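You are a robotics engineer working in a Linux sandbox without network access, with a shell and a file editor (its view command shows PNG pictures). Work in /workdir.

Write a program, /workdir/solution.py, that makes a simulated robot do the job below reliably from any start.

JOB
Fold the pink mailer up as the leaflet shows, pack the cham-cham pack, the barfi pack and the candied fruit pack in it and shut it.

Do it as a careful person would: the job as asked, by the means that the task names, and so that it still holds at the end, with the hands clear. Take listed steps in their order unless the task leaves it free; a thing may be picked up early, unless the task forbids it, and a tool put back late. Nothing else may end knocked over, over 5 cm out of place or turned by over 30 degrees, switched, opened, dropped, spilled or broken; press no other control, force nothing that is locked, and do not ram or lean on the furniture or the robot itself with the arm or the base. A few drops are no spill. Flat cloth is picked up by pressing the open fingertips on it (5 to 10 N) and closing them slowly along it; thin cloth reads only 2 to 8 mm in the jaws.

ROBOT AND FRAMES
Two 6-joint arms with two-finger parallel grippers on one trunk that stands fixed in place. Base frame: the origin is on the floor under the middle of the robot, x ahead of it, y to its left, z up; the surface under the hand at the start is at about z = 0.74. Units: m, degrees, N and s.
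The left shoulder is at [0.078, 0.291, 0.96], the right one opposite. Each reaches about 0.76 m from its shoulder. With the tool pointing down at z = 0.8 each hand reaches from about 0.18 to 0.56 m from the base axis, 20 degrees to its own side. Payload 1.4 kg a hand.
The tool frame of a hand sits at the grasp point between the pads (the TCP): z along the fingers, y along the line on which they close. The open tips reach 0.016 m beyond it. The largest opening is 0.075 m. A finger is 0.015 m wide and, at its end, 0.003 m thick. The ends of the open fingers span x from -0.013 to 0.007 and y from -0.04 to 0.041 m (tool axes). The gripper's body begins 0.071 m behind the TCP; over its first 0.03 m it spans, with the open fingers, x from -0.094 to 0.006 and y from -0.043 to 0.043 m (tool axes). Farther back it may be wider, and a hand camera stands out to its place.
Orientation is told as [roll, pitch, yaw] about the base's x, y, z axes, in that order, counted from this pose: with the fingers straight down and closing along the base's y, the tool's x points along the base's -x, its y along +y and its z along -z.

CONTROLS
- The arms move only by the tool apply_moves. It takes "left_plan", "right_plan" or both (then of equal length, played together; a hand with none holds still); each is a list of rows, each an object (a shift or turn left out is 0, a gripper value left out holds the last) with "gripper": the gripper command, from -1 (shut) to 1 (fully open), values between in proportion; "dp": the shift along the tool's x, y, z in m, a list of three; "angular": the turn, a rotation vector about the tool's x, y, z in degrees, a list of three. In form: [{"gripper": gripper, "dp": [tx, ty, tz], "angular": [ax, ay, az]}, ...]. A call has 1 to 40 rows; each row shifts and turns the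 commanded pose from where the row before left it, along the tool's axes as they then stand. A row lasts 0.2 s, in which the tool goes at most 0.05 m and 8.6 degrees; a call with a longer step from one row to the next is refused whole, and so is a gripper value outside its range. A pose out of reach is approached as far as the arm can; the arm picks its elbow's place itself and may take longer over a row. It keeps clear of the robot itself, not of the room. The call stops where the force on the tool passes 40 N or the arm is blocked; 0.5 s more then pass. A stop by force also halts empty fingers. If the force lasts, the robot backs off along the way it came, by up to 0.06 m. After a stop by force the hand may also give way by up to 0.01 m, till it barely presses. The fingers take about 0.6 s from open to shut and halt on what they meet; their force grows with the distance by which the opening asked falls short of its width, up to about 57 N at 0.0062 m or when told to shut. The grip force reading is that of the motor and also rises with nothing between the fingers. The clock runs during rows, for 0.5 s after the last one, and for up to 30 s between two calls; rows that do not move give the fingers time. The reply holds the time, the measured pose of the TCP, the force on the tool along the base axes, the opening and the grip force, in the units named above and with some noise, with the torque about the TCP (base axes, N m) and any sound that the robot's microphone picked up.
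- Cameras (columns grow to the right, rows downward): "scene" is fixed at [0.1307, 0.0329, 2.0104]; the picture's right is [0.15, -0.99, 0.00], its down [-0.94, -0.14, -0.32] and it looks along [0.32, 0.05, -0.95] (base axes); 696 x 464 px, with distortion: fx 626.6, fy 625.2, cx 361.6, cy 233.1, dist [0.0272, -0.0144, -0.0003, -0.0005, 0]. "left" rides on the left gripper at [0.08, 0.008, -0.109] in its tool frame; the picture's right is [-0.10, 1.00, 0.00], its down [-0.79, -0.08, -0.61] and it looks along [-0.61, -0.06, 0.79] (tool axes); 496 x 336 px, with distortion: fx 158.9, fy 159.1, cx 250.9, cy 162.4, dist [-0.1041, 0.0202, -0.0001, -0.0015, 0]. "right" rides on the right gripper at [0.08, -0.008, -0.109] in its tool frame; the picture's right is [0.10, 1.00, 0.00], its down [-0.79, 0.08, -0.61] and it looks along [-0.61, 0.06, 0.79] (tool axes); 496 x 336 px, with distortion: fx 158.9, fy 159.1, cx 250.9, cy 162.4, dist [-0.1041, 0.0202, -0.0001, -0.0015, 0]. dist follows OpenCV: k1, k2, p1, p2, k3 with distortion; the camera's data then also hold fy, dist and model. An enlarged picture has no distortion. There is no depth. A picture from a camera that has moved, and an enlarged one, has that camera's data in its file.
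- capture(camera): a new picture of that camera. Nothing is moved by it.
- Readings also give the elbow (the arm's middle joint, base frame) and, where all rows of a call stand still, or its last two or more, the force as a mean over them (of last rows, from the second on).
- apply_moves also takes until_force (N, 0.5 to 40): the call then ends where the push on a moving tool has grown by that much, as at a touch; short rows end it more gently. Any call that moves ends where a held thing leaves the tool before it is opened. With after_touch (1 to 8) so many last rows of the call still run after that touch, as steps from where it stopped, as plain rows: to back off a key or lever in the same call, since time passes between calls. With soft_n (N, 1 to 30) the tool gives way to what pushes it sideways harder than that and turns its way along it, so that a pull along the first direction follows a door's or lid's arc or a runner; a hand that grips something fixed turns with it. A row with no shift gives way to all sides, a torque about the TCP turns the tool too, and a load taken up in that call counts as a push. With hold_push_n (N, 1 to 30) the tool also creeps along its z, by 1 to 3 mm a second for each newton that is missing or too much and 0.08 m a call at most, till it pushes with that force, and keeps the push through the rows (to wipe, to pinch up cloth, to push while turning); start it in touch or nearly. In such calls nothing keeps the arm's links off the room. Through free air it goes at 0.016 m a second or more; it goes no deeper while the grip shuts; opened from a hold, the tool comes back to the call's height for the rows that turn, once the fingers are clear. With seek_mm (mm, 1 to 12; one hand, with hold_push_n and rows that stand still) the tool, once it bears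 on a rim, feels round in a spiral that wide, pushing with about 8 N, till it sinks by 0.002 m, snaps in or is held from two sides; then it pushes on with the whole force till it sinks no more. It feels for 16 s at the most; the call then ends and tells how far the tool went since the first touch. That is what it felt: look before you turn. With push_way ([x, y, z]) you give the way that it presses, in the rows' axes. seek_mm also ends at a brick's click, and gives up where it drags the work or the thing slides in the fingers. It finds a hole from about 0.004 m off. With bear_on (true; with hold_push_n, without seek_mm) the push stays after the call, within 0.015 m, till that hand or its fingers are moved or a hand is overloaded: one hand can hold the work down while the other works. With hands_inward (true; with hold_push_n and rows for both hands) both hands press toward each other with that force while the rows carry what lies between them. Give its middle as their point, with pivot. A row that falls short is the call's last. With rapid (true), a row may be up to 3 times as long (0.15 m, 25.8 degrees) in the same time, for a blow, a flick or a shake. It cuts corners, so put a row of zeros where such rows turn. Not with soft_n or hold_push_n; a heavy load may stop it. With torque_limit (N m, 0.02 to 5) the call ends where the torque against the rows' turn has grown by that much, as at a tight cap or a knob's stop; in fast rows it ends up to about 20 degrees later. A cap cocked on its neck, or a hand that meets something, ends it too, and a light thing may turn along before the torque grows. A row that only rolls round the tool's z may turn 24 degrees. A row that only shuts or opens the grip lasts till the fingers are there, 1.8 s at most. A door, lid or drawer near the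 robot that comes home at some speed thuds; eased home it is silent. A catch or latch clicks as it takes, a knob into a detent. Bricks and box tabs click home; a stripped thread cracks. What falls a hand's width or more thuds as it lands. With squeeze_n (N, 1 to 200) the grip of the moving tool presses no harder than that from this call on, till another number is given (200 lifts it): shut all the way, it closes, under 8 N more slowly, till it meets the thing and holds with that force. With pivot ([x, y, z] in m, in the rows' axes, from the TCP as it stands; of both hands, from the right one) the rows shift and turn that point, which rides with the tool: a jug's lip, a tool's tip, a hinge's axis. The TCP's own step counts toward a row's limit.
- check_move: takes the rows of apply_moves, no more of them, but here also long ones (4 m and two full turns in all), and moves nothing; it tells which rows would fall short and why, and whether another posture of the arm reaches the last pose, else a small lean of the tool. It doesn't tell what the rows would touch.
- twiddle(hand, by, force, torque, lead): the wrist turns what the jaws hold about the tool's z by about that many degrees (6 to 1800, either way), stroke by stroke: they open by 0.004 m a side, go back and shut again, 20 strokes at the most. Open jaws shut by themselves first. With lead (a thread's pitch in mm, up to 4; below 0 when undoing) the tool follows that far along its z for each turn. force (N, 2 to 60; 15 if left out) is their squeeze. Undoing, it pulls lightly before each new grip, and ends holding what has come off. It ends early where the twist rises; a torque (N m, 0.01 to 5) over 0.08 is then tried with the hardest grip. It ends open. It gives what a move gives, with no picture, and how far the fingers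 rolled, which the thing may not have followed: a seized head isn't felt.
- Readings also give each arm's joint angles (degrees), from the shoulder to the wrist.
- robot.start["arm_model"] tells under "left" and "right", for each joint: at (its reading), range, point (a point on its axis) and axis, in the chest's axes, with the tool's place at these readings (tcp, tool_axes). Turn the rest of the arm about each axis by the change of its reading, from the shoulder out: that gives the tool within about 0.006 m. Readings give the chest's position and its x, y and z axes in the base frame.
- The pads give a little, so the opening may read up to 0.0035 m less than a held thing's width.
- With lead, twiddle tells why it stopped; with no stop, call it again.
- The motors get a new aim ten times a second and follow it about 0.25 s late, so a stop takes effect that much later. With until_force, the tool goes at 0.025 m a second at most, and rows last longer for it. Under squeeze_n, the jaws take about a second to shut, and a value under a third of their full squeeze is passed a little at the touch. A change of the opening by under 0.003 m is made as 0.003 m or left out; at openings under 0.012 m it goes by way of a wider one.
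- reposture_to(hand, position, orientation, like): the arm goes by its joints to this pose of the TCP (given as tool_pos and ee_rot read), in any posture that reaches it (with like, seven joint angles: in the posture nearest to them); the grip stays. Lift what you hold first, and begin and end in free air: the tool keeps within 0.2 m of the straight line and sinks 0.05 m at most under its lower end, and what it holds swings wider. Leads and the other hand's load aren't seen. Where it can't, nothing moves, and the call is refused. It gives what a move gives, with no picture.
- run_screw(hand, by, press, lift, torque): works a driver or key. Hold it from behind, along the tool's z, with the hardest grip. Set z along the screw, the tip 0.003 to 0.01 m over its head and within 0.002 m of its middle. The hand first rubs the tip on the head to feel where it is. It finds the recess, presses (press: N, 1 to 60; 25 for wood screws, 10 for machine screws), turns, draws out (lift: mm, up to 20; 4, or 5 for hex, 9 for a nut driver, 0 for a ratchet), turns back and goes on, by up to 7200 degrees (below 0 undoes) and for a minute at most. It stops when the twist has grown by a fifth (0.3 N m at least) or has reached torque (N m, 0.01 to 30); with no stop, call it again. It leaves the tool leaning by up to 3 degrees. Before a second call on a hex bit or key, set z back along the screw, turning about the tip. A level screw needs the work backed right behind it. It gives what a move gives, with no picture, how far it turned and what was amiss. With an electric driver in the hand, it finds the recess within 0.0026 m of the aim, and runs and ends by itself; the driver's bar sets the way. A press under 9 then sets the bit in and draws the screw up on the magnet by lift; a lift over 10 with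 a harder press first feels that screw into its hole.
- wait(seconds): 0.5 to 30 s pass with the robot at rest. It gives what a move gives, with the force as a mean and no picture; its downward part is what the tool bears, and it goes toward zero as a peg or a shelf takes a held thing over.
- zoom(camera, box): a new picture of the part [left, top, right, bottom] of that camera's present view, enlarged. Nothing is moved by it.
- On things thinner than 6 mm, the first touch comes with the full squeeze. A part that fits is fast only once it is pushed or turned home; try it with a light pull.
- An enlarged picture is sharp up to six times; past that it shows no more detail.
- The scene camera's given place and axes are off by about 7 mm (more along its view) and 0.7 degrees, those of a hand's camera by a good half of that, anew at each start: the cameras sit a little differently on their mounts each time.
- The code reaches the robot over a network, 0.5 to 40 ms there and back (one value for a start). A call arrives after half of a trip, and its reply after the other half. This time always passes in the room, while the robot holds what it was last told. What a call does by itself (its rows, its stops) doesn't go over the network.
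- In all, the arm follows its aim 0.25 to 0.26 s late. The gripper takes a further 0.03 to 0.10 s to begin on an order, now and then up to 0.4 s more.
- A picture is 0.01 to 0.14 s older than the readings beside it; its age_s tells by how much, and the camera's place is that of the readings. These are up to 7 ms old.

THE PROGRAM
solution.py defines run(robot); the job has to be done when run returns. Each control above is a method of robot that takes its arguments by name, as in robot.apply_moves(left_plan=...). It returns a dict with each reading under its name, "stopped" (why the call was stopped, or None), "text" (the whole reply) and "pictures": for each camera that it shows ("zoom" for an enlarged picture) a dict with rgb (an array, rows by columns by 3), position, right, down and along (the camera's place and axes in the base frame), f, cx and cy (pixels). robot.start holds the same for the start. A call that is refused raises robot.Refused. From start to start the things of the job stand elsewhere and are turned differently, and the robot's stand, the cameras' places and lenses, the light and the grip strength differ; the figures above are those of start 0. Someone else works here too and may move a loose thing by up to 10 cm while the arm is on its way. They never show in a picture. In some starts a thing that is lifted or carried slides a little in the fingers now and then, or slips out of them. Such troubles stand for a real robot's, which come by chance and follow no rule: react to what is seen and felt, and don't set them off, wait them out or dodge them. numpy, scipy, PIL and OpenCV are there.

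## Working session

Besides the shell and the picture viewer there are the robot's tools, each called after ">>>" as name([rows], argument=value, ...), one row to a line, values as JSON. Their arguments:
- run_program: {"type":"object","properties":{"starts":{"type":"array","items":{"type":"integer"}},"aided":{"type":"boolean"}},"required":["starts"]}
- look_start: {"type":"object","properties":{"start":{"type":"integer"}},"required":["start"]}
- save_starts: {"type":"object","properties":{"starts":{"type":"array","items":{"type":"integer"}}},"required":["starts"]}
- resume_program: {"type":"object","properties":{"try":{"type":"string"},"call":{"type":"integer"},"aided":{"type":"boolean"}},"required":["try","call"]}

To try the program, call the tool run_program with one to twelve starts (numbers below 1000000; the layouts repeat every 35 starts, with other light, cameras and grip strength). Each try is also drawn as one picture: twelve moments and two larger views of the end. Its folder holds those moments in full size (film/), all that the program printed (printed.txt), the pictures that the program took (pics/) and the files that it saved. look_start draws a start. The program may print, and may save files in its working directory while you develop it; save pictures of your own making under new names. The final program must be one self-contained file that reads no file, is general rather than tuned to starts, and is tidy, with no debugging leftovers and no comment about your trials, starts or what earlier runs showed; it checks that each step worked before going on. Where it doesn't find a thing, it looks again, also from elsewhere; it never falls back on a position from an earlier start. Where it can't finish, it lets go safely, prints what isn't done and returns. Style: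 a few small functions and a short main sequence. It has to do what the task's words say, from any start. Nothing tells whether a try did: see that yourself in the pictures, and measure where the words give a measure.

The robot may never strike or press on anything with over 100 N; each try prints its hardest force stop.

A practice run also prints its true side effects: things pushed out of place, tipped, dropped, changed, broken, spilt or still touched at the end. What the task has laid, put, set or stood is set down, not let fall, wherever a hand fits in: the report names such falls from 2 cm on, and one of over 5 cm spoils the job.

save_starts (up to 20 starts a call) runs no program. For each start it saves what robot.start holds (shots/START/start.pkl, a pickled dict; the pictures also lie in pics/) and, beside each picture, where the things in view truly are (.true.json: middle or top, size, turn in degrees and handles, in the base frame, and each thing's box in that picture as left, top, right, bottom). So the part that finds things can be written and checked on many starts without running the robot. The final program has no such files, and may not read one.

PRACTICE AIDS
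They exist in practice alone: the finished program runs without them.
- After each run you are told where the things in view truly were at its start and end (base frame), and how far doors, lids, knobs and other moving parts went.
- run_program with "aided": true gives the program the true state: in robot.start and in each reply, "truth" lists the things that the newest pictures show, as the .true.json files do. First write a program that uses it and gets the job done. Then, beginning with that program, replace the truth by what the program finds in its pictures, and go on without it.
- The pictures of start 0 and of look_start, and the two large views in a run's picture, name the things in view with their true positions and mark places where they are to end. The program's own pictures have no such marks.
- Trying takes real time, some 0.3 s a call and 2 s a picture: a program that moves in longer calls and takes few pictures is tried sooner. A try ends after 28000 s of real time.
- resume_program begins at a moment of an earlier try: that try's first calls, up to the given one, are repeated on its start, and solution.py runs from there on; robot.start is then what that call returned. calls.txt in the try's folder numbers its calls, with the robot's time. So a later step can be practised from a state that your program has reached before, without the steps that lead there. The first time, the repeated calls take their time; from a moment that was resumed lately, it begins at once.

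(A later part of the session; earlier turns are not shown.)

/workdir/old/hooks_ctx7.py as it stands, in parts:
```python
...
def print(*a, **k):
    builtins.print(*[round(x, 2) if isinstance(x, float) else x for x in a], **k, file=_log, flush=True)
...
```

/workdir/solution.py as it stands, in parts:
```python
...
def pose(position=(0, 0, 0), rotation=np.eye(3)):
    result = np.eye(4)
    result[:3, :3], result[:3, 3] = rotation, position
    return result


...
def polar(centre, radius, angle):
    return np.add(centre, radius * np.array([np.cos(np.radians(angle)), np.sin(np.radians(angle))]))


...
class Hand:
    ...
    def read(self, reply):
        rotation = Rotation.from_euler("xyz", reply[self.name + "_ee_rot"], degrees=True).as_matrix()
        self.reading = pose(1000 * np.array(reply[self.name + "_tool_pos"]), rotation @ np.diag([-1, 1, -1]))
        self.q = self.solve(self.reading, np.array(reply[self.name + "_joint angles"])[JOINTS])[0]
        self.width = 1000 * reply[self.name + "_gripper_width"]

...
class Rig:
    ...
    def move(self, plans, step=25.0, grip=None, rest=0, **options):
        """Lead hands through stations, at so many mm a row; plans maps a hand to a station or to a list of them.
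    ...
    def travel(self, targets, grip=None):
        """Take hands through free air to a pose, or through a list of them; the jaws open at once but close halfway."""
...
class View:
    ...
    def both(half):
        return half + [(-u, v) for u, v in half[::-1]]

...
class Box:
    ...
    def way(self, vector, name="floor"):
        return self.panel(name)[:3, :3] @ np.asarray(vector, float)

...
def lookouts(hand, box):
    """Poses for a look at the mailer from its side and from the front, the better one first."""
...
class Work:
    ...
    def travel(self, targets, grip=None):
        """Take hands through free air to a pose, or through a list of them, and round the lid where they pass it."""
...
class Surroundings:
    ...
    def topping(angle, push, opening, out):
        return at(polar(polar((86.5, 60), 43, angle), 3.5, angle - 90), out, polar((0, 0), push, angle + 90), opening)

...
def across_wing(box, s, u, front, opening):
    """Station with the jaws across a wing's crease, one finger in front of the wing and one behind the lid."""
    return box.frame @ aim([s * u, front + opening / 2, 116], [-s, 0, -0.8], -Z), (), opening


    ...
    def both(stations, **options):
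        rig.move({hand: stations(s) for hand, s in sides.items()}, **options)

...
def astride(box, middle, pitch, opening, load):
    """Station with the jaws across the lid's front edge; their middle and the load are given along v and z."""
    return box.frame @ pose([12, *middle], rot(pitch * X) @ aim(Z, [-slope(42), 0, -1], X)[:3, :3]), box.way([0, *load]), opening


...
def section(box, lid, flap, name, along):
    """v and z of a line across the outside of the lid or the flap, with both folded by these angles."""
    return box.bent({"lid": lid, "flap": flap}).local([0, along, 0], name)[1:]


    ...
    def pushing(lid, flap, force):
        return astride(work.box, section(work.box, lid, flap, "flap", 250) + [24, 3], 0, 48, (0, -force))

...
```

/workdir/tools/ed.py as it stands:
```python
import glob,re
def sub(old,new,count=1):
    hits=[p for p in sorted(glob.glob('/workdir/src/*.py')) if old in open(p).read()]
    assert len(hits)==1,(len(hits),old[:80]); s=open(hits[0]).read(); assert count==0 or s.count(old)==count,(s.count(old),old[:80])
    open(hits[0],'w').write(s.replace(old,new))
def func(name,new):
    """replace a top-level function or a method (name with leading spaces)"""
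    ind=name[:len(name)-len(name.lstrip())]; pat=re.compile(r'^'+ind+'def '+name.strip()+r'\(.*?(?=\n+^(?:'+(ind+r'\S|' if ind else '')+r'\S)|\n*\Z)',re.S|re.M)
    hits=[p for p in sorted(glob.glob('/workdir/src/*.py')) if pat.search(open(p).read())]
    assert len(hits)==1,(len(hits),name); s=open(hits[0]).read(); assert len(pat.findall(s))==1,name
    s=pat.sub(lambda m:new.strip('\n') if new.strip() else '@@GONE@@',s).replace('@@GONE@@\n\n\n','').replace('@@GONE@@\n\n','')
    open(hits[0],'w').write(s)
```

```bash
cd /workdir; cat src/h_lid.py; sed -n 1555,1566p solution.py
```

```text
# ---------------------------------------------------------------- the lid

LID_SITE = on_table(462, -10, -89)
WEDGE = np.array([  # the lid's and the flap's angle, the fingertips' distances from their crease, the load along v and z
    (16, 114, 42, 22, -1.2, -3.5), (22, 115, 42, 24, -2, -4), (30, 116, 41, 26, -1.6, -3.8), (42, 119, 40, 28, -0.8, -3.4),
    (54, 119, 40, 28, -0.5, -3.2), (62, 118, 38, 30, -0.5, -3.2), (70, 113, 33, 36, -0.5, -3.4)])


def on_wing(box, s, angle, back=0):
    return box.bent({("wing", s): angle}).panel(("wing", s)) @ aim([s * 108, 167, 1.5], [-s, -0.8, 0], -Y) @ pose(-back * Z)


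def across_wing(box, s, u, front, opening):
    """Station with the jaws across a wing's crease, one finger in front of the wing and one behind the lid."""
    return box.frame @ aim([s * u, front + opening / 2, 116], [-s, 0, -0.8], -Z), (), opening


def crease_wings(work):
    """Grip both wings, carry the mailer out by them, swing each past square, then pinch both flat onto the lid."""
    rig, box = work.rig, work.box
    there = Box(LID_SITE, box.angles)
    sides = {hand: -hand.side for hand in rig.hands}

    def both(stations, **options):
        rig.move({hand: stations(s) for hand, s in sides.items()}, **options)

    start = {s: box.angles["wing", s] for s in (1, -1)}
    rig.travel({hand: on_wing(box, s, start[s], 50) for hand, s in sides.items()}, grip=dict.fromkeys(sides, 40))
    take_card(rig, {hand: on_wing(box, s, start[s]) for hand, s in sides.items()})
    both(lambda s: [on_wing(Box(blend(box.frame, there.frame, share), box.angles), s, start[s] + share * (80 - start[s]))
                    for share in np.linspace(0, 1, 9)[1:]], step=10, rest=2)
    work.box = there
    for swings in ((0, 14, 28), (14, 0, -14, -28)):
        both(lambda s: [on_wing(there, s, 90 + s * swing) for swing in swings], step=12, rest=1)
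        rig.robot.wait(seconds=7)
    both(lambda s: [on_wing(there, s, angle) for angle in (80 - 15 * s, 70)], step=15)
    rig.grip(dict.fromkeys(sides, 24), rest=2)
    both(lambda s: [on_wing(there, s, 70, 35), pose(there.way(s * 35 * X)) @ on_wing(there, s, 60, 35),
                    across_wing(there, s, 120, 20, 38)], rest=1)
    both(lambda s: [across_wing(there, s, *at) for at in ((92, 20, 38), (76, 20, 38), (62, 21, 36), (50, 24, 32))], step=6, rest=1)
    both(lambda s: across_wing(there, s, 48, 45, 9), step=4, rest=7)
    both(lambda s: [across_wing(there, s, *at) for at in ((50, 24, 32), (76, 20, 38), (130, 20, 38))], step=10)


def fold_wings(work):
    """Crease the lid's wings so that they stand square to it."""
    for _ in range(3):
        work.perform({("wing", 1): 93, ("wing", -1): 93, "lid": 0}, crease_wings)
        if min(work.box.angles["wing", s] for s in (1, -1)) > 78:
            return
    raise Failed("the lid's wings do not stay folded")


def on_flap(box, angle, back=0):
    return box.bent({"flap": angle}).panel("flap") @ aim([51, 240, 1.5], [-slope(70), -1, 0], Y) @ pose(-back * Z)


def astride(box, middle, pitch, opening, load):
    """Station with the jaws across the lid's front edge; their middle and the load are given along v and z."""
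    return box.frame @ pose([12, *middle], rot(pitch * X) @ aim(Z, [-slope(42), 0, -1], X)[:3, :3]), box.way([0, *load]), opening


def crease_flap(work):
    """Grip the flap from the side and bend it square; it springs back by almost half."""
    rig, box, hand = work.rig, work.box, work.rig.right
    there, start = Box(LID_SITE, box.angles), box.angles["flap"]
    rig.travel({hand: pose(box.way(15 * X)) @ on_flap(box, start + 8, 45)}, grip={hand: 44})
    take_card(rig, {hand: [on_flap(box, start + 4, 35), on_flap(box, start)]})
    rig.move({hand: on_flap(there, start)}, step=10)
    work.box = there
    rig.move({hand: [(on_flap(there, angle), -5 * Z) for angle in np.linspace(start, 96, 6)]}, step=8, rest=2)
    rig.robot.wait(seconds=7)
    rig.move({hand: [on_flap(there, 80), on_flap(there, 60)]}, step=12)
    rig.grip({hand: 24}, rest=2)
    rig.move({hand: on_flap(there, 60, 70)})


def fold_flap(work):
    """Crease the tuck flap."""
    for _ in range(3):
        work.perform({"flap": 56, "lid": 0}, crease_flap)
        if work.box.angles["flap"] > 40:
            return
    raise Failed("the flap does not stay folded")


def section(box, lid, flap, name, along):
    """v and z of a line across the outside of the lid or the flap, with both folded by these angles."""
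    return box.bent({"lid": lid, "flap": flap}).local([0, along, 0], name)[1:]


def wedging(box, lid, tighter=0):
    """Station with the lid's edge wedged between a fingertip on the flap and one on the lid."""
    lid, flap, on_flap_at, on_lid_at, *load = (np.interp(lid, WEDGE[:, 0], column) for column in WEDGE.T)
    front, back = section(box, lid, flap + tighter, "flap", 209 + on_flap_at), section(box, lid, 0, "lid", 209 - on_lid_at)
    return astride(box, (front + back) / 2, np.degrees(np.arctan2(*(back - front)[::-1])), np.linalg.norm(back - front), load)


def wedged(work, lid):
    """The mailer as the left hand sees it, with the flap where the right hand's front fingertip holds it."""
    rig, guess = work.rig, work.box.bent({"lid": lid, "flap": 114})
    box = fit_box([rig.view(rig.left)], guess, ["lid"], work.others | work.brink)[0]
    _, v, z = place(inverse(box.frame) @ rig.right.tips(), (rig.right.width / 2 - 7) * Y) - box.local([0, 209, 0], "lid")
    return box.bent({"flap": np.degrees(np.arctan2(-v, z)) % 360 - box.angles["lid"]})


def lead_flap(work):
    """Swing the lid down in stages until the flap is in behind the front wall, setting the wedge by eye at each."""
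    rig, hand, lid, tighter = work.rig, work.rig.right, 22, 0
    rig.move({hand: [wedging(work.box, angle) for angle in (16, lid)]}, step=5, rest=1)
    for _ in range(10):
        box = work.box = wedged(work, lid)
        if box.angles["lid"] > 66:
            return
        tighter += np.clip((117 - box.angles["flap"]) / 2, -3, 9)
        lid = box.angles["lid"] + np.clip(box.angles["flap"] - 100, 4, 14)
        rig.move({hand: [wedging(box, angle, tighter) for angle in (box.angles["lid"] + 2, lid)]}, step=5, rest=1)
    rig.grip({hand: 72})
    raise Failed("the flap does not go in")


def tuck_in(work):
    """Push the flap past square with the front fingertip, wedge it against the lid, lead it in and press the lid down."""
    rig, hand = work.rig, work.rig.right

    def pushing(lid, flap, force):
        return astride(work.box, section(work.box, lid, flap, "flap", 250) + [24, 3], 0, 48, (0, -force))

    def pressing(lid, pitch, opening, force):
        return astride(work.box, polar(section(work.box, lid, 90, "lid", 172.5), -opening / 2, pitch), pitch, opening, (-1, -force))

    above = raised(pushing(0, 55, 0)[0], 24)
    rig.travel({hand: [pose(work.box.way([110, -20, 10])) @ above, above], rig.left: lookouts(rig.left, work.box)[0]}, grip={hand: 48})
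    rig.move({hand: raised(above, -12)}, step=4, rest=2)
    rig.move({hand: [pushing(*at) for at in ((0, 58, 0), (6, 75, 1.8), (10, 90, 3.5), (11, 102, 3.5), (12, 112, 3))]}, step=5, rest=1)
    lead_flap(work)
    rig.move({hand: [pressing(*at) for at in ((72, 12, 46, 5), (74, -12, 48, 5.5), (82, -12, 48, 6), (90, -12, 48, 9))]},
             step=5, rest=3)
    rig.back_off([hand], up=60)


def press_lid(work):
    """Press the lid home near its front edge."""
    rig, hand = work.rig, work.rig.right
    spot = lowest(lean(work.box.frame, [8, -28, 61], 1, 22, 0, X))
    rig.travel({hand: [over(spot, 140), raised(spot, 45)]}, grip={hand: 0})
    rig.move({hand: [(spot, -2 * Z), (spot, -10 * Z)]}, step=6, rest=10)
    rig.back_off([hand], up=50)


def shut_lid(work):
    """Shut the lid with its wings and flap inside the walls."""
    for _ in range(4):
        if 25 < work.box.angles["lid"] < 66:
            break
        work.attempt(tuck_in if work.box.angles["lid"] < 66 else press_lid)
        work.box = work.box.bent({("wing", 1): 92, ("wing", -1): 92})
        work.look({"lid": 88, "flap": 88})
        if work.box.angles["lid"] > 85:
            return
    raise Failed("the lid does not stay shut")


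# ---------------------------------------------------------------- the job

STEPS = [make_room, fold_front, fold_ears, fold_right_side, fold_left_side, pack_all, fold_wings, fold_flap, shut_lid]


def run(robot):
    rig, steps = Rig(robot), list(STEPS)
    try:
        work = Work(rig)
        while steps:
            steps[0](work)
            steps.pop(0)
    except (Failed, robot.Refused) as error:
        release(rig)
        print(f"Stopped: {error}. Not done:", ", ".join(step.__name__.replace("_", " ") for step in steps))
    rig.move({other: turn_about(box.at([-s * 88, 0, 0]), box.way(-s * 8 * Y)) @ hold, hand: at((228, 40), 32)}, step=15, rest=1)
    rig.move({hand: [at((222, 16), 32), at((200, 14), 32)]}, step=12)
    rig.move({other: (hold, -5 * Z), hand: lifting(17, 1.5)}, step=8)
    see_back(work, rig.hands)
    rig.move({hand: [lifting(*a) for a in ((25, 2), (35, 1.5), (50, 1.2), (65, 1.2), (80, 1.2), (92, 1.2))]}, step=12)
    rig.move({hand: [topping(*a) for a in ((100, 3, 54, 20), (115, 4.5, 54, 18), (135, 3, 54, 15))]}, step=6)
    for opening in (64, 70, 75):
        rig.move({hand: [topping(*a) for a in ((150, 2.5, opening - 4, 12), (165, 2.5, opening, 10), (180, 2.5, opening, 10))]}, step=6)
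        if (hand.tips() - hand.tips(hand.goal))[2, 3] < 6:
            break
    else:
        raise Failed("the jaws do not come down astride the side")
```

```bash
cd /workdir; cat > /tmp/e2.py <<'EOF'
exec(open('/workdir/tools/ed.py').read())
sub('''        rig.move({hand: [topping(*a) for a in ((150, 2.5, opening - 4, 12), (165, 2.5, opening, 10), (180, 2.5, opening, 10))]}, step=6)
''','''        stations = (150, 2.5, opening - 4, 12), (165, 2.5, opening, 10), (180, 2.5, opening, 10)
        rig.move({hand: [topping(*a) for a in stations]}, step=6)
''')
sub('''    both(lambda s: [across_wing(there, s, *at) for at in ((92, 20, 38), (76, 20, 38), (62, 21, 36), (50, 24, 32))], step=6, rest=1)
''','''    inward = (92, 20, 38), (76, 20, 38), (62, 21, 36), (50, 24, 32)
    both(lambda s: [across_wing(there, s, *at) for at in inward], step=6, rest=1)
''')
sub('''        return astride(work.box, polar(section(work.box, lid, 90, "lid", 172.5), -opening / 2, pitch), pitch, opening, (-1, -force))
''','''        middle = polar(section(work.box, lid, 90, "lid", 172.5), -opening / 2, pitch)
        return astride(work.box, middle, pitch, opening, (-1, -force))
''')
sub('''    rig.travel({hand: [pose(work.box.way([110, -20, 10])) @ above, above], rig.left: lookouts(rig.left, work.box)[0]}, grip={hand: 48})
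''','''    beside = pose(work.box.way([110, -20, 10])) @ above
    rig.travel({hand: [beside, above], rig.left: lookouts(rig.left, work.box)[0]}, grip={hand: 48})
''')
sub('''    rig.move({hand: [pushing(*at) for at in ((0, 58, 0), (6, 75, 1.8), (10, 90, 3.5), (11, 102, 3.5), (12, 112, 3))]}, step=5, rest=1)
''','''    stations = (0, 58, 0), (6, 75, 1.8), (10, 90, 3.5), (11, 102, 3.5), (12, 112, 3)
    rig.move({hand: [pushing(*at) for at in stations]}, step=5, rest=1)
''')
EOF
python3 /tmp/e2.py; cat src/*.py > solution.py; python3 -m py_compile solution.py; awk '{ if (length($0)>130) print FILENAME": "FNR": "length($0) }' solution.py; cp solution.py old/final_099.py
python3 -c "
print([(n, n%35) for n in (118,119,120,121,128,129,130,131,132,133,134,135)])"
```

```text
[(118, 13), (119, 14), (120, 15), (121, 16), (128, 23), (129, 24), (130, 25), (131, 26), (132, 27), (133, 28), (134, 29), (135, 30)]
```

>>> run_program(starts=[118,119,120,121,128,129,130,131,132,133,134,135], aided=false)

```text
start 118: the program ran to its end; ended at 796 s after 365 calls; force stops 1, the hardest at 40 N; side effects: none; picture: runs/099_start118/film.png
truly, at the start (base frame, m): pink mailer middle [0.423, 0.056, 0.741], turned -125.0 degrees; cham-cham pack middle [0.435, -0.223, 0.752], turned 95.0 degrees; pink mailer inside top [0.427, 0.053, 0.743], turned -125.0 degrees; barfi pack middle [0.467, 0.427, 0.75], turned -160.0 degrees; candied fruit pack middle [0.665, -0.215, 0.75], turned 4.0 degrees; pink mailer left front ear middle [0.421, 0.189, 0.741], turned to -0.0 degrees (shut 90.0, open 0.0); pink mailer front wall middle [0.358, 0.102, 0.741], turned to 0.0 degrees (shut 90.0, open 0.0); press spindle middle [0.398, -0.492, 0.786], turned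 90.0 degrees; steel leg sleeve middle [0.372, -0.437, 0.773], turned -90.0 degrees; pink mailer left outer wall middle [0.491, 0.152, 0.741], turned to -0.0 degrees (shut 90.0, open 0.0); steel leg sleeve middle [0.372, -0.382, 0.773], turned -90.0 degrees; brass pillar sleeve middle [0.424, -0.437, 0.789], turned -90.0 degrees; pink mailer left wall top middle [0.51, 0.178, 0.741], turned to -0.0 degrees (shut 90.0, open 0.0); brass pillar sleeve middle [0.424, -0.382, 0.789], turned -90.0 degrees; pink mailer left inner wall middle [0.528, 0.204, 0.741], turned to -0.0 degrees (shut 90.0, open 0.0); steel leg sleeve middle [0.372, -0.327, 0.773], turned -90.0 degrees
truly, at the end (base frame, m): pink mailer middle [0.464, -0.019, 0.741], turned -91.0 degrees; brass pillar sleeve middle [0.423, -0.327, 0.789], turned -90.0 degrees; pink mailer right wall top middle [0.463, -0.104, 0.799], turned to 92.5 degrees (shut 90.0, open 0.0); steel leg sleeve middle [0.371, -0.327, 0.773], turned -90.0 degrees; pink mailer left wall top middle [0.466, 0.066, 0.799], turned to 93.3 degrees (shut 90.0, open 0.0); pink mailer right outer wall middle [0.463, -0.108, 0.771], turned to 89.5 degrees (shut 90.0, open 0.0); brass pillar sleeve middle [0.423, -0.382, 0.789], turned -90.0 degrees; pink mailer right lid wing middle [0.464, -0.095, 0.776], turned to 92.4 degrees (shut 90.0, open 0.0); pink mailer right inner wall middle [0.463, -0.101, 0.771], turned to 86.8 degrees (shut 90.0, open 0.0); pink mailer left outer wall middle [0.466, 0.069, 0.771], turned to 89.5 degrees (shut 90.0, open 0.0); pink mailer left lid wing middle [0.467, 0.057, 0.776], turned to 90.7 degrees (shut 90.0, open 0.0); pink mailer left inner wall middle [0.466, 0.062, 0.771], turned to 85.9 degrees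 (shut 90.0, open 0.0); steel leg sleeve middle [0.371, -0.382, 0.773], turned -90.0 degrees; pink mailer lid middle [0.465, -0.019, 0.797], turned to 91.4 degrees (shut 90.0, open 0.0); brass pillar sleeve middle [0.424, -0.437, 0.789], turned -90.0 degrees; peg board middle [0.397, -0.407, 0.754], turned -90.0 degrees
truly, parts that move: pink mailer left front ear turns from 90 (shut) to 0 (open) degrees: -0 at the start, -17.1 to 155.6 on the way, 89.4 at the end; pink mailer front wall turns from 90 (shut) to 0 (open) degrees: 0 at the start, 0 to 142.5 on the way, 89.1 at the end; pink mailer left outer wall turns from 90 (shut) to 0 (open) degrees: -0 at the start, -0 to 90.4 on the way, 89.5 at the end; pink mailer left wall top turns from 90 (shut) to 0 (open) degrees: -0 at the start, -0 to 98.4 on the way, 93.3 at the end; pink mailer left inner wall turns from 90 (shut) to 0 (open) degrees: -0 at the start, -0 to 110.9 on the way, 85.9 at the end; pink mailer right inner wall turns from 90 (shut) to 0 (open) degrees: -0 at the start, -0 to 110.5 on the way, 86.8 at the end; pink mailer right wall top turns from 90 (shut) to 0 (open) degrees: -0 at the start, -0 to 94.2 on the way, 92.5 at the end; pink mailer right back ear turns from 90 (shut) to 0 (open) degrees: 0 at the start, 0 to 160.8 on the way, 89.5 at the end

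start 119: the program ran to its end; ended at 728 s after 331 calls; force stops 0; side effects: none; picture: runs/099_start119/film.png
truly, at the start (base frame, m): pink mailer middle [0.353, -0.029, 0.741], turned -119.0 degrees; cham-cham pack middle [0.534, -0.403, 0.752], turned 40.0 degrees; pink mailer inside top [0.356, -0.031, 0.743], turned -119.0 degrees; barfi pack middle [0.514, 0.119, 0.75], turned -97.0 degrees; candied fruit pack middle [0.532, -0.289, 0.75], turned 51.0 degrees; brass pillar sleeve middle [0.374, -0.477, 0.789], turned -90.0 degrees; steel leg sleeve middle [0.322, -0.477, 0.773], turned -90.0 degrees; pink mailer right back ear middle [0.369, -0.161, 0.741], turned to 0.0 degrees (shut 90.0, open 0.0); pink mailer right inner wall middle [0.264, -0.187, 0.741], turned to 0.0 degrees (shut 90.0, open 0.0); pink mailer right lid wing middle [0.444, -0.193, 0.741], turned to 0.0 degrees (shut 90.0, open 0.0); pink mailer right wall top middle [0.279, -0.16, 0.741], turned to -0.0 degrees (shut 90.0, open 0.0); pink mailer front wall middle [0.283, 0.01, 0.741], turned to -0.0 degrees (shut 90.0, open 0.0); pink mailer right outer wall middle [0.295, -0.131, 0.741], turned to 0.0 degrees (shut 90.0, open 0.0); pink mailer left front ear middle [0.336, 0.103, 0.741], turned to -0.0 degrees (shut 90.0, open 0.0); brass pillar sleeve middle [0.374, -0.532, 0.789], turned -90.0 degrees; steel leg sleeve middle [0.322, -0.532, 0.773], turned -90.0 degrees
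truly, at the end (base frame, m): pink mailer right wall top middle [0.454, -0.095, 0.799], turned to 91.7 degrees (shut 90.0, open 0.0); pink mailer left wall top middle [0.454, 0.075, 0.799], turned to 93.0 degrees (shut 90.0, open 0.0); pink mailer right outer wall middle [0.454, -0.099, 0.771], turned to 89.5 degrees (shut 90.0, open 0.0); pink mailer right lid wing middle [0.455, -0.086, 0.776], turned to 92.3 degrees (shut 90.0, open 0.0); pink mailer right inner wall middle [0.454, -0.091, 0.771], turned to 87.6 degrees (shut 90.0, open 0.0); pink mailer left outer wall middle [0.454, 0.078, 0.771], turned to 89.5 degrees (shut 90.0, open 0.0); pink mailer left lid wing middle [0.455, 0.066, 0.776], turned to 92.1 degrees (shut 90.0, open 0.0); pink mailer left inner wall middle [0.454, 0.071, 0.771], turned to 86.2 degrees (shut 90.0, open 0.0); pink mailer lid middle [0.454, -0.01, 0.797], turned to 91.4 degrees (shut 90.0, open 0.0); pink mailer front wall middle [0.402, -0.01, 0.77], turned to 89.1 degrees (shut 90.0, open 0.0); brass pillar sleeve middle [0.374, -0.477, 0.789], turned -90.0 degrees; steel leg sleeve middle [0.322, -0.477, 0.773], turned -90.0 degrees; brass pillar sleeve middle [0.374, -0.532, 0.789], turned -90.0 degrees; steel leg sleeve middle [0.322, -0.532, 0.773], turned -90.0 degrees; mailer leaflet middle [0.779, -0.154, 0.877], turned -84.0 degrees; almond pot middle [0.483, 0.545, 0.758], turned -81.0 degrees
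truly, parts that move: pink mailer right back ear turns from 90 (shut) to 0 (open) degrees: 0 at the start, 0 to 159 on the way, 89.4 at the end; pink mailer right inner wall turns from 90 (shut) to 0 (open) degrees: 0 at the start, 0 to 111.3 on the way, 87.6 at the end; pink mailer right lid wing turns from 90 (shut) to 0 (open) degrees: 0 at the start, -0.3 to 169.2 on the way, 92.3 at the end; pink mailer right wall top turns from 90 (shut) to 0 (open) degrees: -0 at the start, -0 to 93.8 on the way, 91.7 at the end; pink mailer front wall turns from 90 (shut) to 0 (open) degrees: -0 at the start, -0 to 143.3 on the way, 89.1 at the end; pink mailer right outer wall turns from 90 (shut) to 0 (open) degrees: 0 at the start, 0 to 90.5 on the way, 89.5 at the end; pink mailer left front ear turns from 90 (shut) to 0 (open) degrees: -0 at the start, -19.5 to 157.7 on the way, 89.4 at the end; pink mailer left inner wall turns from 90 (shut) to 0 (open) degrees: -0 at the start, -0 to 111.1 on the way, 86.2 at the end

start 120: the program ran to its end; ended at 757 s after 353 calls; force stops 1, the hardest at 40 N; side effects: none; picture: runs/099_start120/film.png
truly, at the start (base frame, m): pink mailer middle [0.332, 0.029, 0.741], turned -91.0 degrees; cham-cham pack middle [0.276, -0.361, 0.752], turned 178.0 degrees; pink mailer inside top [0.336, 0.029, 0.743], turned -91.0 degrees; barfi pack middle [0.478, 0.18, 0.75], turned -11.0 degrees; candied fruit pack middle [0.392, -0.288, 0.75], turned 170.0 degrees; pink mailer left outer wall middle [0.335, 0.147, 0.741], turned to -0.0 degrees (shut 90.0, open 0.0); pink mailer left front ear middle [0.255, 0.138, 0.741], turned to -0.0 degrees (shut 90.0, open 0.0); pink mailer left wall top middle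 [0.335, 0.179, 0.741], turned to -0.0 degrees (shut 90.0, open 0.0); pink mailer left back ear middle [0.414, 0.135, 0.741], turned to 0.0 degrees (shut 90.0, open 0.0); pink mailer front wall middle [0.252, 0.031, 0.741], turned to 0.0 degrees (shut 90.0, open 0.0); pink mailer back wall middle [0.413, 0.027, 0.741], turned to -0.0 degrees (shut 90.0, open 0.0); pink mailer left inner wall middle [0.336, 0.211, 0.741], turned to -0.0 degrees (shut 90.0, open 0.0); brass pillar sleeve middle [0.324, -0.427, 0.789], turned -90.0 degrees; pink mailer left lid wing middle [0.494, 0.124, 0.741], turned to 0.0 degrees (shut 90.0, open 0.0); pink mailer right inner wall middle [0.328, -0.152, 0.741], turned to -0.0 degrees (shut 90.0, open 0.0); pink mailer lid middle [0.491, 0.026, 0.741], turned to -0.0 degrees (shut 90.0, open 0.0)
truly, at the end (base frame, m): pink mailer right wall top middle [0.46, -0.099, 0.799], turned to 90.8 degrees (shut 90.0, open 0.0); pink mailer left wall top middle [0.462, 0.071, 0.799], turned to 93.4 degrees (shut 90.0, open 0.0); pink mailer right outer wall middle [0.46, -0.103, 0.771], turned to 89.5 degrees (shut 90.0, open 0.0); pink mailer left outer wall middle [0.462, 0.074, 0.771], turned to 89.5 degrees (shut 90.0, open 0.0); pink mailer right lid wing middle [0.461, -0.09, 0.776], turned to 92.4 degrees (shut 90.0, open 0.0); pink mailer left lid wing middle [0.463, 0.062, 0.776], turned to 91.2 degrees (shut 90.0, open 0.0); pink mailer right inner wall middle [0.46, -0.095, 0.771], turned to 88.5 degrees (shut 90.0, open 0.0); pink mailer left inner wall middle [0.462, 0.067, 0.771], turned to 85.9 degrees (shut 90.0, open 0.0); pink mailer lid middle [0.462, -0.014, 0.797], turned to 91.3 degrees (shut 90.0, open 0.0); brass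 pillar sleeve middle [0.324, -0.427, 0.789], turned -90.0 degrees; pink mailer front wall middle [0.409, -0.013, 0.77], turned to 89.1 degrees (shut 90.0, open 0.0); pink mailer back wall middle [0.512, -0.015, 0.771], turned to 91.3 degrees (shut 90.0, open 0.0); steel leg sleeve middle [0.272, -0.427, 0.773], turned -90.0 degrees; brass pillar sleeve middle [0.324, -0.482, 0.789], turned -90.0 degrees; mailer leaflet middle [0.694, 0.061, 0.877], turned -84.0 degrees; steel leg sleeve middle [0.272, -0.482, 0.773], turned -90.0 degrees
truly, parts that move: pink mailer left outer wall turns from 90 (shut) to 0 (open) degrees: -0 at the start, -0 to 90.5 on the way, 89.5 at the end; pink mailer left front ear turns from 90 (shut) to 0 (open) degrees: -0 at the start, -12.5 to 155.5 on the way, 89.4 at the end; pink mailer left wall top turns from 90 (shut) to 0 (open) degrees: -0 at the start, -0 to 98.1 on the way, 93.4 at the end; pink mailer left back ear turns from 90 (shut) to 0 (open) degrees: 0 at the start, 0 to 162.9 on the way, 89.4 at the end; pink mailer front wall turns from 90 (shut) to 0 (open) degrees: 0 at the start, 0 to 140.8 on the way, 89.1 at the end; pink mailer back wall turns from 90 (shut) to 0 (open) degrees: -0 at the start, -0 to 91.3 on the way, 91.3 at the end; pink mailer left inner wall turns from 90 (shut) to 0 (open) degrees: -0 at the start, -0 to 111.1 on the way, 85.9 at the end; pink mailer left lid wing turns from 90 (shut) to 0 (open) degrees: 0 at the start, -0.4 to 167.2 on the way, 91.2 at the end

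start 121: the program ran to its end; ended at 715 s after 327 calls; force stops 0; side effects: none; picture: runs/099_start121/film.png
truly, at the start (base frame, m): pink mailer middle [0.45, 0.061, 0.741], turned -96.0 degrees; cham-cham pack middle [0.597, -0.257, 0.752], turned 171.0 degrees; pink mailer inside top [0.454, 0.06, 0.743], turned -96.0 degrees; barfi pack middle [0.478, 0.408, 0.75], turned 24.0 degrees; candied fruit pack middle [0.415, -0.243, 0.75], turned 76.0 degrees; pink mailer right front ear middle [0.36, -0.038, 0.741], turned to -0.0 degrees (shut 90.0, open 0.0); pink mailer front wall middle [0.371, 0.069, 0.741], turned to 0.0 degrees (shut 90.0, open 0.0); pink mailer left front ear middle [0.383, 0.176, 0.741], turned to -0.0 degrees (shut 90.0, open 0.0); pink mailer right inner wall middle [0.431, -0.12, 0.741], turned to -0.0 degrees (shut 90.0, open 0.0); pink mailer right wall top middle [0.435, -0.088, 0.741], turned to -0.0 degrees (shut 90.0, open 0.0); pink mailer right outer wall middle [0.438, -0.056, 0.741], turned to -0.0 degrees (shut 90.0, open 0.0); pink mailer left outer wall middle [0.462, 0.178, 0.741], turned to -0.0 degrees (shut 90.0, open 0.0); pink mailer left wall top middle [0.466, 0.21, 0.741], turned to -0.0 degrees (shut 90.0, open 0.0); pink mailer right back ear middle [0.518, -0.054, 0.741], turned to 0.0 degrees (shut 90.0, open 0.0); pink mailer left inner wall middle [0.469, 0.241, 0.741], turned to -0.0 degrees (shut 90.0, open 0.0); steel leg sleeve middle [0.422, -0.327, 0.773], turned -90.0 degrees
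truly, at the end (base frame, m): pink mailer right wall top middle [0.459, -0.087, 0.799], turned to 91.9 degrees (shut 90.0, open 0.0); pink mailer left wall top middle [0.459, 0.083, 0.799], turned to 93.6 degrees (shut 90.0, open 0.0); brass pillar sleeve middle [0.474, -0.327, 0.789], turned -90.0 degrees; steel leg sleeve middle [0.422, -0.327, 0.773], turned -90.0 degrees; pink mailer right outer wall middle [0.459, -0.091, 0.771], turned to 89.5 degrees (shut 90.0, open 0.0); pink mailer right lid wing middle [0.46, -0.078, 0.776], turned to 94.2 degrees (shut 90.0, open 0.0); pink mailer right inner wall middle [0.459, -0.083, 0.771], turned to 87.4 degrees (shut 90.0, open 0.0); pink mailer left outer wall middle [0.458, 0.086, 0.771], turned to 89.5 degrees (shut 90.0, open 0.0); pink mailer left lid wing middle [0.46, 0.074, 0.776], turned to 92.0 degrees (shut 90.0, open 0.0); pink mailer left inner wall middle [0.459, 0.079, 0.771], turned to 85.6 degrees (shut 90.0, open 0.0); brass pillar sleeve middle [0.474, -0.382, 0.789], turned -90.0 degrees; steel leg sleeve middle [0.422, -0.382, 0.773], turned -90.0 degrees; pink mailer lid middle [0.459, -0.002, 0.797], turned to 91.4 degrees (shut 90.0, open 0.0); pink mailer front wall middle [0.407, -0.002, 0.77], turned to 89.1 degrees (shut 90.0, open 0.0); pink mailer tuck flap middle [0.41, -0.002, 0.769], turned to 88.2 degrees (shut 90.0, open 0.0); brass pillar sleeve middle [0.474, -0.437, 0.789], turned -90.0 degrees
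truly, parts that move: pink mailer right front ear turns from 90 (shut) to 0 (open) degrees: -0 at the start, -19.4 to 153.1 on the way, 89.4 at the end; pink mailer front wall turns from 90 (shut) to 0 (open) degrees: 0 at the start, 0 to 143.3 on the way, 89.1 at the end; pink mailer left front ear turns from 90 (shut) to 0 (open) degrees: -0 at the start, -19.4 to 153 on the way, 89.4 at the end; pink mailer right inner wall turns from 90 (shut) to 0 (open) degrees: -0 at the start, -0 to 111.2 on the way, 87.4 at the end; pink mailer right wall top turns from 90 (shut) to 0 (open) degrees: -0 at the start, -0 to 93.6 on the way, 91.9 at the end; pink mailer right outer wall turns from 90 (shut) to 0 (open) degrees: -0 at the start, -0 to 90.5 on the way, 89.5 at the end; pink mailer left outer wall turns from 90 (shut) to 0 (open) degrees: -0 at the start, -0 to 90.5 on the way, 89.5 at the end; pink mailer left wall top turns from 90 (shut) to 0 (open) degrees: -0 at the start, -0 to 98 on the way, 93.6 at the end

start 128: the program ran to its end; ended at 869 s after 394 calls; force stops 0; side effects: none; picture: runs/099_start128/film.png
truly, at the start (base frame, m): pink mailer middle [0.45, -0.016, 0.741], turned -95.0 degrees; cham-cham pack middle [0.445, -0.319, 0.752], turned 170.0 degrees; pink mailer inside top [0.454, -0.017, 0.743], turned -95.0 degrees; barfi pack middle [0.511, 0.223, 0.75], turned -37.0 degrees; candied fruit pack middle [0.589, -0.284, 0.75], turned 78.0 degrees; pink mailer left front ear middle [0.382, 0.098, 0.741], turned to -0.0 degrees (shut 90.0, open 0.0); pink mailer front wall middle [0.37, -0.009, 0.741], turned to 0.0 degrees (shut 90.0, open 0.0); pink mailer left outer wall middle [0.461, 0.101, 0.741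], turned to -0.0 degrees (shut 90.0, open 0.0); pink mailer left wall top middle [0.464, 0.133, 0.741], turned to -0.0 degrees (shut 90.0, open 0.0); steel leg sleeve middle [0.372, -0.482, 0.773], turned -90.0 degrees; steel leg sleeve middle [0.372, -0.537, 0.773], turned -90.0 degrees; pink mailer left inner wall middle [0.467, 0.164, 0.741], turned to -0.0 degrees (shut 90.0, open 0.0); steel leg sleeve middle [0.372, -0.427, 0.773], turned -90.0 degrees; brass pillar sleeve middle [0.424, -0.482, 0.789], turned -90.0 degrees; press spindle middle [0.398, -0.592, 0.786], turned 90.0 degrees; brass pillar sleeve middle [0.424, -0.537, 0.789], turned -90.0 degrees
truly, at the end (base frame, m): pink mailer middle [0.479, -0.01, 0.741], turned -90.0 degrees; pink mailer right wall top middle [0.479, -0.095, 0.799], turned to 91.6 degrees (shut 90.0, open 0.0); pink mailer left wall top middle [0.479, 0.075, 0.799], turned to 93.3 degrees (shut 90.0, open 0.0); pink mailer right outer wall middle [0.479, -0.098, 0.771], turned to 89.5 degrees (shut 90.0, open 0.0); pink mailer right lid wing middle [0.48, -0.086, 0.776], turned to 91.2 degrees (shut 90.0, open 0.0); pink mailer right inner wall middle [0.479, -0.091, 0.771], turned to 87.7 degrees (shut 90.0, open 0.0); pink mailer left outer wall middle [0.479, 0.079, 0.771], turned to 89.5 degrees (shut 90.0, open 0.0); pink mailer left lid wing middle [0.48, 0.066, 0.776], turned to 92.2 degrees (shut 90.0, open 0.0); pink mailer left inner wall middle [0.479, 0.071, 0.771], turned to 86.0 degrees (shut 90.0, open 0.0); pink mailer lid middle [0.479, -0.01, 0.797], turned to 91.4 degrees (shut 90.0, open 0.0); brass pillar sleeve middle [0.424, -0.427, 0.789], turned -90.0 degrees; pink mailer front wall middle [0.427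, -0.01, 0.77], turned to 89.1 degrees (shut 90.0, open 0.0); steel leg sleeve middle [0.372, -0.427, 0.773], turned -90.0 degrees; pink mailer back wall middle [0.53, -0.01, 0.771], turned to 91.3 degrees (shut 90.0, open 0.0); brass pillar sleeve middle [0.424, -0.482, 0.789], turned -90.0 degrees; steel leg sleeve middle [0.372, -0.482, 0.773], turned -90.0 degrees
truly, parts that move: pink mailer left front ear turns from 90 (shut) to 0 (open) degrees: -0 at the start, -14.7 to 154.2 on the way, 89.4 at the end; pink mailer front wall turns from 90 (shut) to 0 (open) degrees: 0 at the start, 0 to 141.9 on the way, 89.1 at the end; pink mailer left outer wall turns from 90 (shut) to 0 (open) degrees: -0 at the start, -0 to 90.4 on the way, 89.5 at the end; pink mailer left wall top turns from 90 (shut) to 0 (open) degrees: -0 at the start, -0 to 98.1 on the way, 93.3 at the end; pink mailer left inner wall turns from 90 (shut) to 0 (open) degrees: -0 at the start, -0 to 111 on the way, 86 at the end; pink mailer right inner wall turns from 90 (shut) to 0 (open) degrees: -0 at the start, -0 to 110.9 on the way, 87.7 at the end; pink mailer right front ear turns from 90 (shut) to 0 (open) degrees: -0 at the start, -14.7 to 153.5 on the way, 89.4 at the end; pink mailer right wall top turns from 90 (shut) to 0 (open) degrees: -0 at the start, -0 to 93.4 on the way, 91.6 at the end

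start 129: the program ran to its end; ended at 753 s after 345 calls; force stops 0; side effects: none; picture: runs/099_start129/film.png
truly, at the start (base frame, m): pink mailer middle [0.417, 0.072, 0.741], turned -63.0 degrees; cham-cham pack middle [0.354, -0.205, 0.752], turned -174.0 degrees; pink mailer inside top [0.42, 0.074, 0.743], turned -63.0 degrees; barfi pack middle [0.386, 0.373, 0.75], turned -148.0 degrees; candied fruit pack middle [0.519, -0.2, 0.75], turned -63.0 degrees; pink mailer right front ear middle [0.396, -0.059, 0.741], turned to -0.0 degrees (shut 90.0, open 0.0); pink mailer left front ear middle [0.297, 0.131, 0.741], turned to -0.0 degrees (shut 90.0, open 0.0); pink mailer front wall middle [0.345, 0.036, 0.741], turned to 0.0 degrees (shut 90.0, open 0.0); pink mailer left outer wall middle [0.363, 0.177, 0.741], turned to -0.0 degrees (shut 90.0, open 0.0); pink mailer left wall top middle [0.348, 0.205, 0.741], turned to -0.0 degrees (shut 90.0, open 0.0); pink mailer left inner wall middle [0.333, 0.233, 0.741], turned to -0.0 degrees (shut 90.0, open 0.0); pink mailer right outer wall middle [0.471, -0.032, 0.741], turned to -0.0 degrees (shut 90.0, open 0.0); pink mailer right wall top middle [0.485, -0.061, 0.741], turned to -0.0 degrees (shut 90.0, open 0.0); pink mailer right inner wall middle [0.5, -0.089, 0.741], turned to -0.0 degrees (shut 90.0, open 0.0); brass pillar sleeve middle [0.374, -0.327, 0.789], turned -90.0 degrees; steel leg sleeve middle [0.322, -0.327, 0.773], turned -90.0 degrees
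truly, at the end (base frame, m): pink mailer middle [0.464, -0.005, 0.741], turned -91.0 degrees; brass pillar sleeve middle [0.374, -0.327, 0.789], turned -90.0 degrees; pink mailer right wall top middle [0.463, -0.09, 0.799], turned to 91.3 degrees (shut 90.0, open 0.0); pink mailer left wall top middle [0.465, 0.08, 0.799], turned to 93.5 degrees (shut 90.0, open 0.0); steel leg sleeve middle [0.322, -0.327, 0.773], turned -90.0 degrees; pink mailer right outer wall middle [0.463, -0.094, 0.771], turned to 89.5 degrees (shut 90.0, open 0.0); pink mailer left outer wall middle [0.465, 0.083, 0.771], turned to 89.5 degrees (shut 90.0, open 0.0); pink mailer right lid wing middle [0.464, -0.081, 0.776], turned to 93.6 degrees (shut 90.0, open 0.0); pink mailer right inner wall middle [0.463, -0.086, 0.771], turned to 88.0 degrees (shut 90.0, open 0.0); pink mailer left lid wing middle [0.466, 0.071, 0.776], turned to 91.6 degrees (shut 90.0, open 0.0); pink mailer left inner wall middle [0.465, 0.076, 0.771], turned to 85.7 degrees (shut 90.0, open 0.0); brass pillar sleeve middle [0.374, -0.382, 0.789], turned -90.0 degrees; steel leg sleeve middle [0.322, -0.382, 0.773], turned -90.0 degrees; pink mailer lid middle [0.464, -0.005, 0.797], turned to 91.4 degrees (shut 90.0, open 0.0); brass pillar sleeve middle [0.374, -0.437, 0.789], turned -90.0 degrees; pink mailer front wall middle [0.412, -0.004, 0.77], turned to 89.1 degrees (shut 90.0, open 0.0)
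truly, parts that move: pink mailer right front ear turns from 90 (shut) to 0 (open) degrees: -0 at the start, -16.6 to 155.5 on the way, 89.4 at the end; pink mailer left front ear turns from 90 (shut) to 0 (open) degrees: -0 at the start, -16.6 to 152.8 on the way, 89.4 at the end; pink mailer front wall turns from 90 (shut) to 0 (open) degrees: 0 at the start, 0 to 142.3 on the way, 89.1 at the end; pink mailer left outer wall turns from 90 (shut) to 0 (open) degrees: -0 at the start, -0.1 to 90.5 on the way, 89.5 at the end; pink mailer left wall top turns from 90 (shut) to 0 (open) degrees: -0 at the start, -0 to 93.7 on the way, 93.5 at the end; pink mailer left inner wall turns from 90 (shut) to 0 (open) degrees: -0 at the start, -0 to 111.4 on the way, 85.7 at the end; pink mailer right outer wall turns from 90 (shut) to 0 (open) degrees: -0 at the start, -0.3 to 90.5 on the way, 89.5 at the end; pink mailer right wall top turns from 90 (shut) to 0 (open) degrees: -0 at the start, -0 to 93.2 on the way, 91.3 at the end

start 130: the program ran to its end; ended at 726 s after 336 calls; force stops 0; side effects: none; picture: runs/099_start130/film.png
truly, at the start (base frame, m): pink mailer middle [0.411, 0.009, 0.741], turned -35.0 degrees; cham-cham pack middle [0.383, -0.252, 0.752], turned 140.0 degrees; pink mailer inside top [0.413, 0.012, 0.743], turned -35.0 degrees; barfi pack middle [0.393, 0.29, 0.75], turned 166.0 degrees; candied fruit pack middle [0.633, -0.203, 0.75], turned 176.0 degrees; pink mailer left outer wall middle [0.315, 0.076, 0.741], turned to -0.0 degrees (shut 90.0, open 0.0); pink mailer left wall top middle [0.288, 0.095, 0.741], turned to -0.0 degrees (shut 90.0, open 0.0); pink mailer left back ear middle [0.368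, 0.135, 0.741], turned to 0.0 degrees (shut 90.0, open 0.0); pink mailer left inner wall middle [0.262, 0.113, 0.741], turned to -0.0 degrees (shut 90.0, open 0.0); pink mailer left front ear middle [0.278, 0.006, 0.741], turned to -0.0 degrees (shut 90.0, open 0.0); pink mailer right front ear middle [0.454, -0.117, 0.741], turned to -0.0 degrees (shut 90.0, open 0.0); pink mailer front wall middle [0.365, -0.057, 0.741], turned to 0.0 degrees (shut 90.0, open 0.0); pink mailer back wall middle [0.457, 0.075, 0.741], turned to -0.0 degrees (shut 90.0, open 0.0); pink mailer left lid wing middle [0.422, 0.196, 0.741], turned to 0.0 degrees (shut 90.0, open 0.0); brass pillar sleeve middle [0.374, -0.377, 0.789], turned -90.0 degrees; steel leg sleeve middle [0.322, -0.377, 0.773], turned -90.0 degrees
truly, at the end (base frame, m): pink mailer middle [0.45, -0.012, 0.741], turned -91.0 degrees; pink mailer right wall top middle [0.447, -0.097, 0.799], turned to 92.6 degrees (shut 90.0, open 0.0); pink mailer left wall top middle [0.452, 0.073, 0.799], turned to 93.3 degrees (shut 90.0, open 0.0); pink mailer right outer wall middle [0.447, -0.101, 0.771], turned to 89.5 degrees (shut 90.0, open 0.0); pink mailer right lid wing middle [0.449, -0.088, 0.776], turned to 92.0 degrees (shut 90.0, open 0.0); pink mailer left outer wall middle [0.452, 0.076, 0.771], turned to 89.5 degrees (shut 90.0, open 0.0); brass pillar sleeve middle [0.374, -0.377, 0.789], turned -90.0 degrees; pink mailer right inner wall middle [0.448, -0.093, 0.771], turned to 86.7 degrees (shut 90.0, open 0.0); pink mailer left lid wing middle [0.453, 0.064, 0.776], turned to 92.1 degrees (shut 90.0, open 0.0); pink mailer left inner wall middle [0.452, 0.069, 0.771], turned to 86.0 degrees (shut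 90.0, open 0.0); steel leg sleeve middle [0.322, -0.377, 0.773], turned -90.0 degrees; pink mailer lid middle [0.45, -0.012, 0.797], turned to 91.4 degrees (shut 90.0, open 0.0); brass pillar sleeve middle [0.374, -0.432, 0.789], turned -90.0 degrees; pink mailer front wall middle [0.398, -0.011, 0.77], turned to 89.1 degrees (shut 90.0, open 0.0); pink mailer tuck flap middle [0.401, -0.011, 0.769], turned to 88.2 degrees (shut 90.0, open 0.0); steel leg sleeve middle [0.322, -0.432, 0.773], turned -90.0 degrees
truly, parts that move: pink mailer left outer wall turns from 90 (shut) to 0 (open) degrees: -0 at the start, -0 to 90.5 on the way, 89.5 at the end; pink mailer left wall top turns from 90 (shut) to 0 (open) degrees: -0 at the start, -0 to 98.5 on the way, 93.3 at the end; pink mailer left back ear turns from 90 (shut) to 0 (open) degrees: 0 at the start, 0 to 163.6 on the way, 89.4 at the end; pink mailer left inner wall turns from 90 (shut) to 0 (open) degrees: -0 at the start, -0 to 111.1 on the way, 86 at the end; pink mailer left front ear turns from 90 (shut) to 0 (open) degrees: -0 at the start, -19.1 to 154.6 on the way, 89.4 at the end; pink mailer right front ear turns from 90 (shut) to 0 (open) degrees: -0 at the start, -19.1 to 155.6 on the way, 89.4 at the end; pink mailer front wall turns from 90 (shut) to 0 (open) degrees: 0 at the start, 0 to 143.2 on the way, 89.1 at the end; pink mailer back wall turns from 90 (shut) to 0 (open) degrees: -0 at the start, -0 to 91.3 on the way, 91.3 at the end

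start 131: the program ran to its end; ended at 739 s after 347 calls; force stops 0; side effects: none; picture: runs/099_start131/film.png
truly, at the start (base frame, m): pink mailer middle [0.427, 0.051, 0.741], turned -114.0 degrees; cham-cham pack middle [0.306, -0.306, 0.752], turned -13.0 degrees; pink mailer inside top [0.431, 0.049, 0.743], turned -114.0 degrees; barfi pack middle [0.304, 0.294, 0.75], turned 7.0 degrees; candied fruit pack middle [0.445, -0.208, 0.75], turned -97.0 degrees; pink mailer front wall middle [0.354, 0.084, 0.741], turned to 0.0 degrees (shut 90.0, open 0.0); pink mailer right inner wall middle [0.352, -0.115, 0.741], turned to -0.0 degrees (shut 90.0, open 0.0); pink mailer right wall top middle [0.365, -0.086, 0.741], turned to -0.0 degrees (shut 90.0, open 0.0); pink mailer right front ear middle [0.311, -0.015, 0.741], turned to -0.0 degrees (shut 90.0, open 0.0); pink mailer left front ear middle [0.399, 0.181, 0.741], turned to -0.0 degrees (shut 90.0, open 0.0); pink mailer right outer wall middle [0.379, -0.056, 0.741], turned to -0.0 degrees (shut 90.0, open 0.0); brass pillar sleeve middle [0.374, -0.377, 0.789], turned -90.0 degrees; pink mailer right back ear middle [0.455, -0.08, 0.741], turned to 0.0 degrees (shut 90.0, open 0.0); steel leg sleeve middle [0.322, -0.377, 0.773], turned -90.0 degrees; pink mailer left outer wall middle [0.475, 0.158, 0.741], turned to -0.0 degrees (shut 90.0, open 0.0); pink mailer back wall middle [0.5, 0.017, 0.741], turned to -0.0 degrees (shut 90.0, open 0.0)
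truly, at the end (base frame, m): pink mailer right wall top middle [0.447, -0.093, 0.799], turned to 92.2 degrees (shut 90.0, open 0.0); pink mailer left wall top middle [0.447, 0.078, 0.799], turned to 93.4 degrees (shut 90.0, open 0.0); pink mailer right outer wall middle [0.447, -0.096, 0.771], turned to 89.5 degrees (shut 90.0, open 0.0); pink mailer right lid wing middle [0.448, -0.084, 0.776], turned to 91.9 degrees (shut 90.0, open 0.0); pink mailer right inner wall middle [0.447, -0.089, 0.771], turned to 87.1 degrees (shut 90.0, open 0.0); pink mailer left outer wall middle [0.447, 0.081, 0.771], turned to 89.5 degrees (shut 90.0, open 0.0); pink mailer left lid wing middle [0.448, 0.069, 0.776], turned to 90.7 degrees (shut 90.0, open 0.0); pink mailer left inner wall middle [0.447, 0.074, 0.771], turned to 85.8 degrees (shut 90.0, open 0.0); brass pillar sleeve middle [0.374, -0.377, 0.789], turned -90.0 degrees; steel leg sleeve middle [0.322, -0.377, 0.773], turned -90.0 degrees; pink mailer lid middle [0.447, -0.008, 0.797], turned to 91.4 degrees (shut 90.0, open 0.0); brass pillar sleeve middle [0.374, -0.432, 0.789], turned -90.0 degrees; pink mailer front wall middle [0.395, -0.008, 0.77], turned to 89.1 degrees (shut 90.0, open 0.0); pink mailer tuck flap middle [0.398, -0.008, 0.769], turned to 88.2 degrees (shut 90.0, open 0.0); steel leg sleeve middle [0.322, -0.432, 0.773], turned -90.0 degrees; pink mailer back wall middle [0.498, -0.008, 0.771], turned to 91.3 degrees (shut 90.0, open 0.0)
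truly, parts that move: pink mailer front wall turns from 90 (shut) to 0 (open) degrees: 0 at the start, 0 to 144.4 on the way, 89.1 at the end; pink mailer right inner wall turns from 90 (shut) to 0 (open) degrees: -0 at the start, -0 to 110.3 on the way, 87.1 at the end; pink mailer right wall top turns from 90 (shut) to 0 (open) degrees: -0 at the start, -0 to 95.1 on the way, 92.2 at the end; pink mailer right front ear turns from 90 (shut) to 0 (open) degrees: -0 at the start, -22.2 to 153.7 on the way, 89.4 at the end; pink mailer left front ear turns from 90 (shut) to 0 (open) degrees: -0 at the start, -22.2 to 155.2 on the way, 89.4 at the end; pink mailer right outer wall turns from 90 (shut) to 0 (open) degrees: -0 at the start, -0 to 90.5 on the way, 89.5 at the end; pink mailer right back ear turns from 90 (shut) to 0 (open) degrees: 0 at the start, 0 to 165.7 on the way, 89.4 at the end; pink mailer left outer wall turns from 90 (shut) to 0 (open) degrees: -0 at the start, -0 to 90.5 on the way, 89.5 at the end

start 132: the program ran to its end; ended at 813 s after 365 calls; force stops 0; side effects: none; picture: runs/099_start132/film.png
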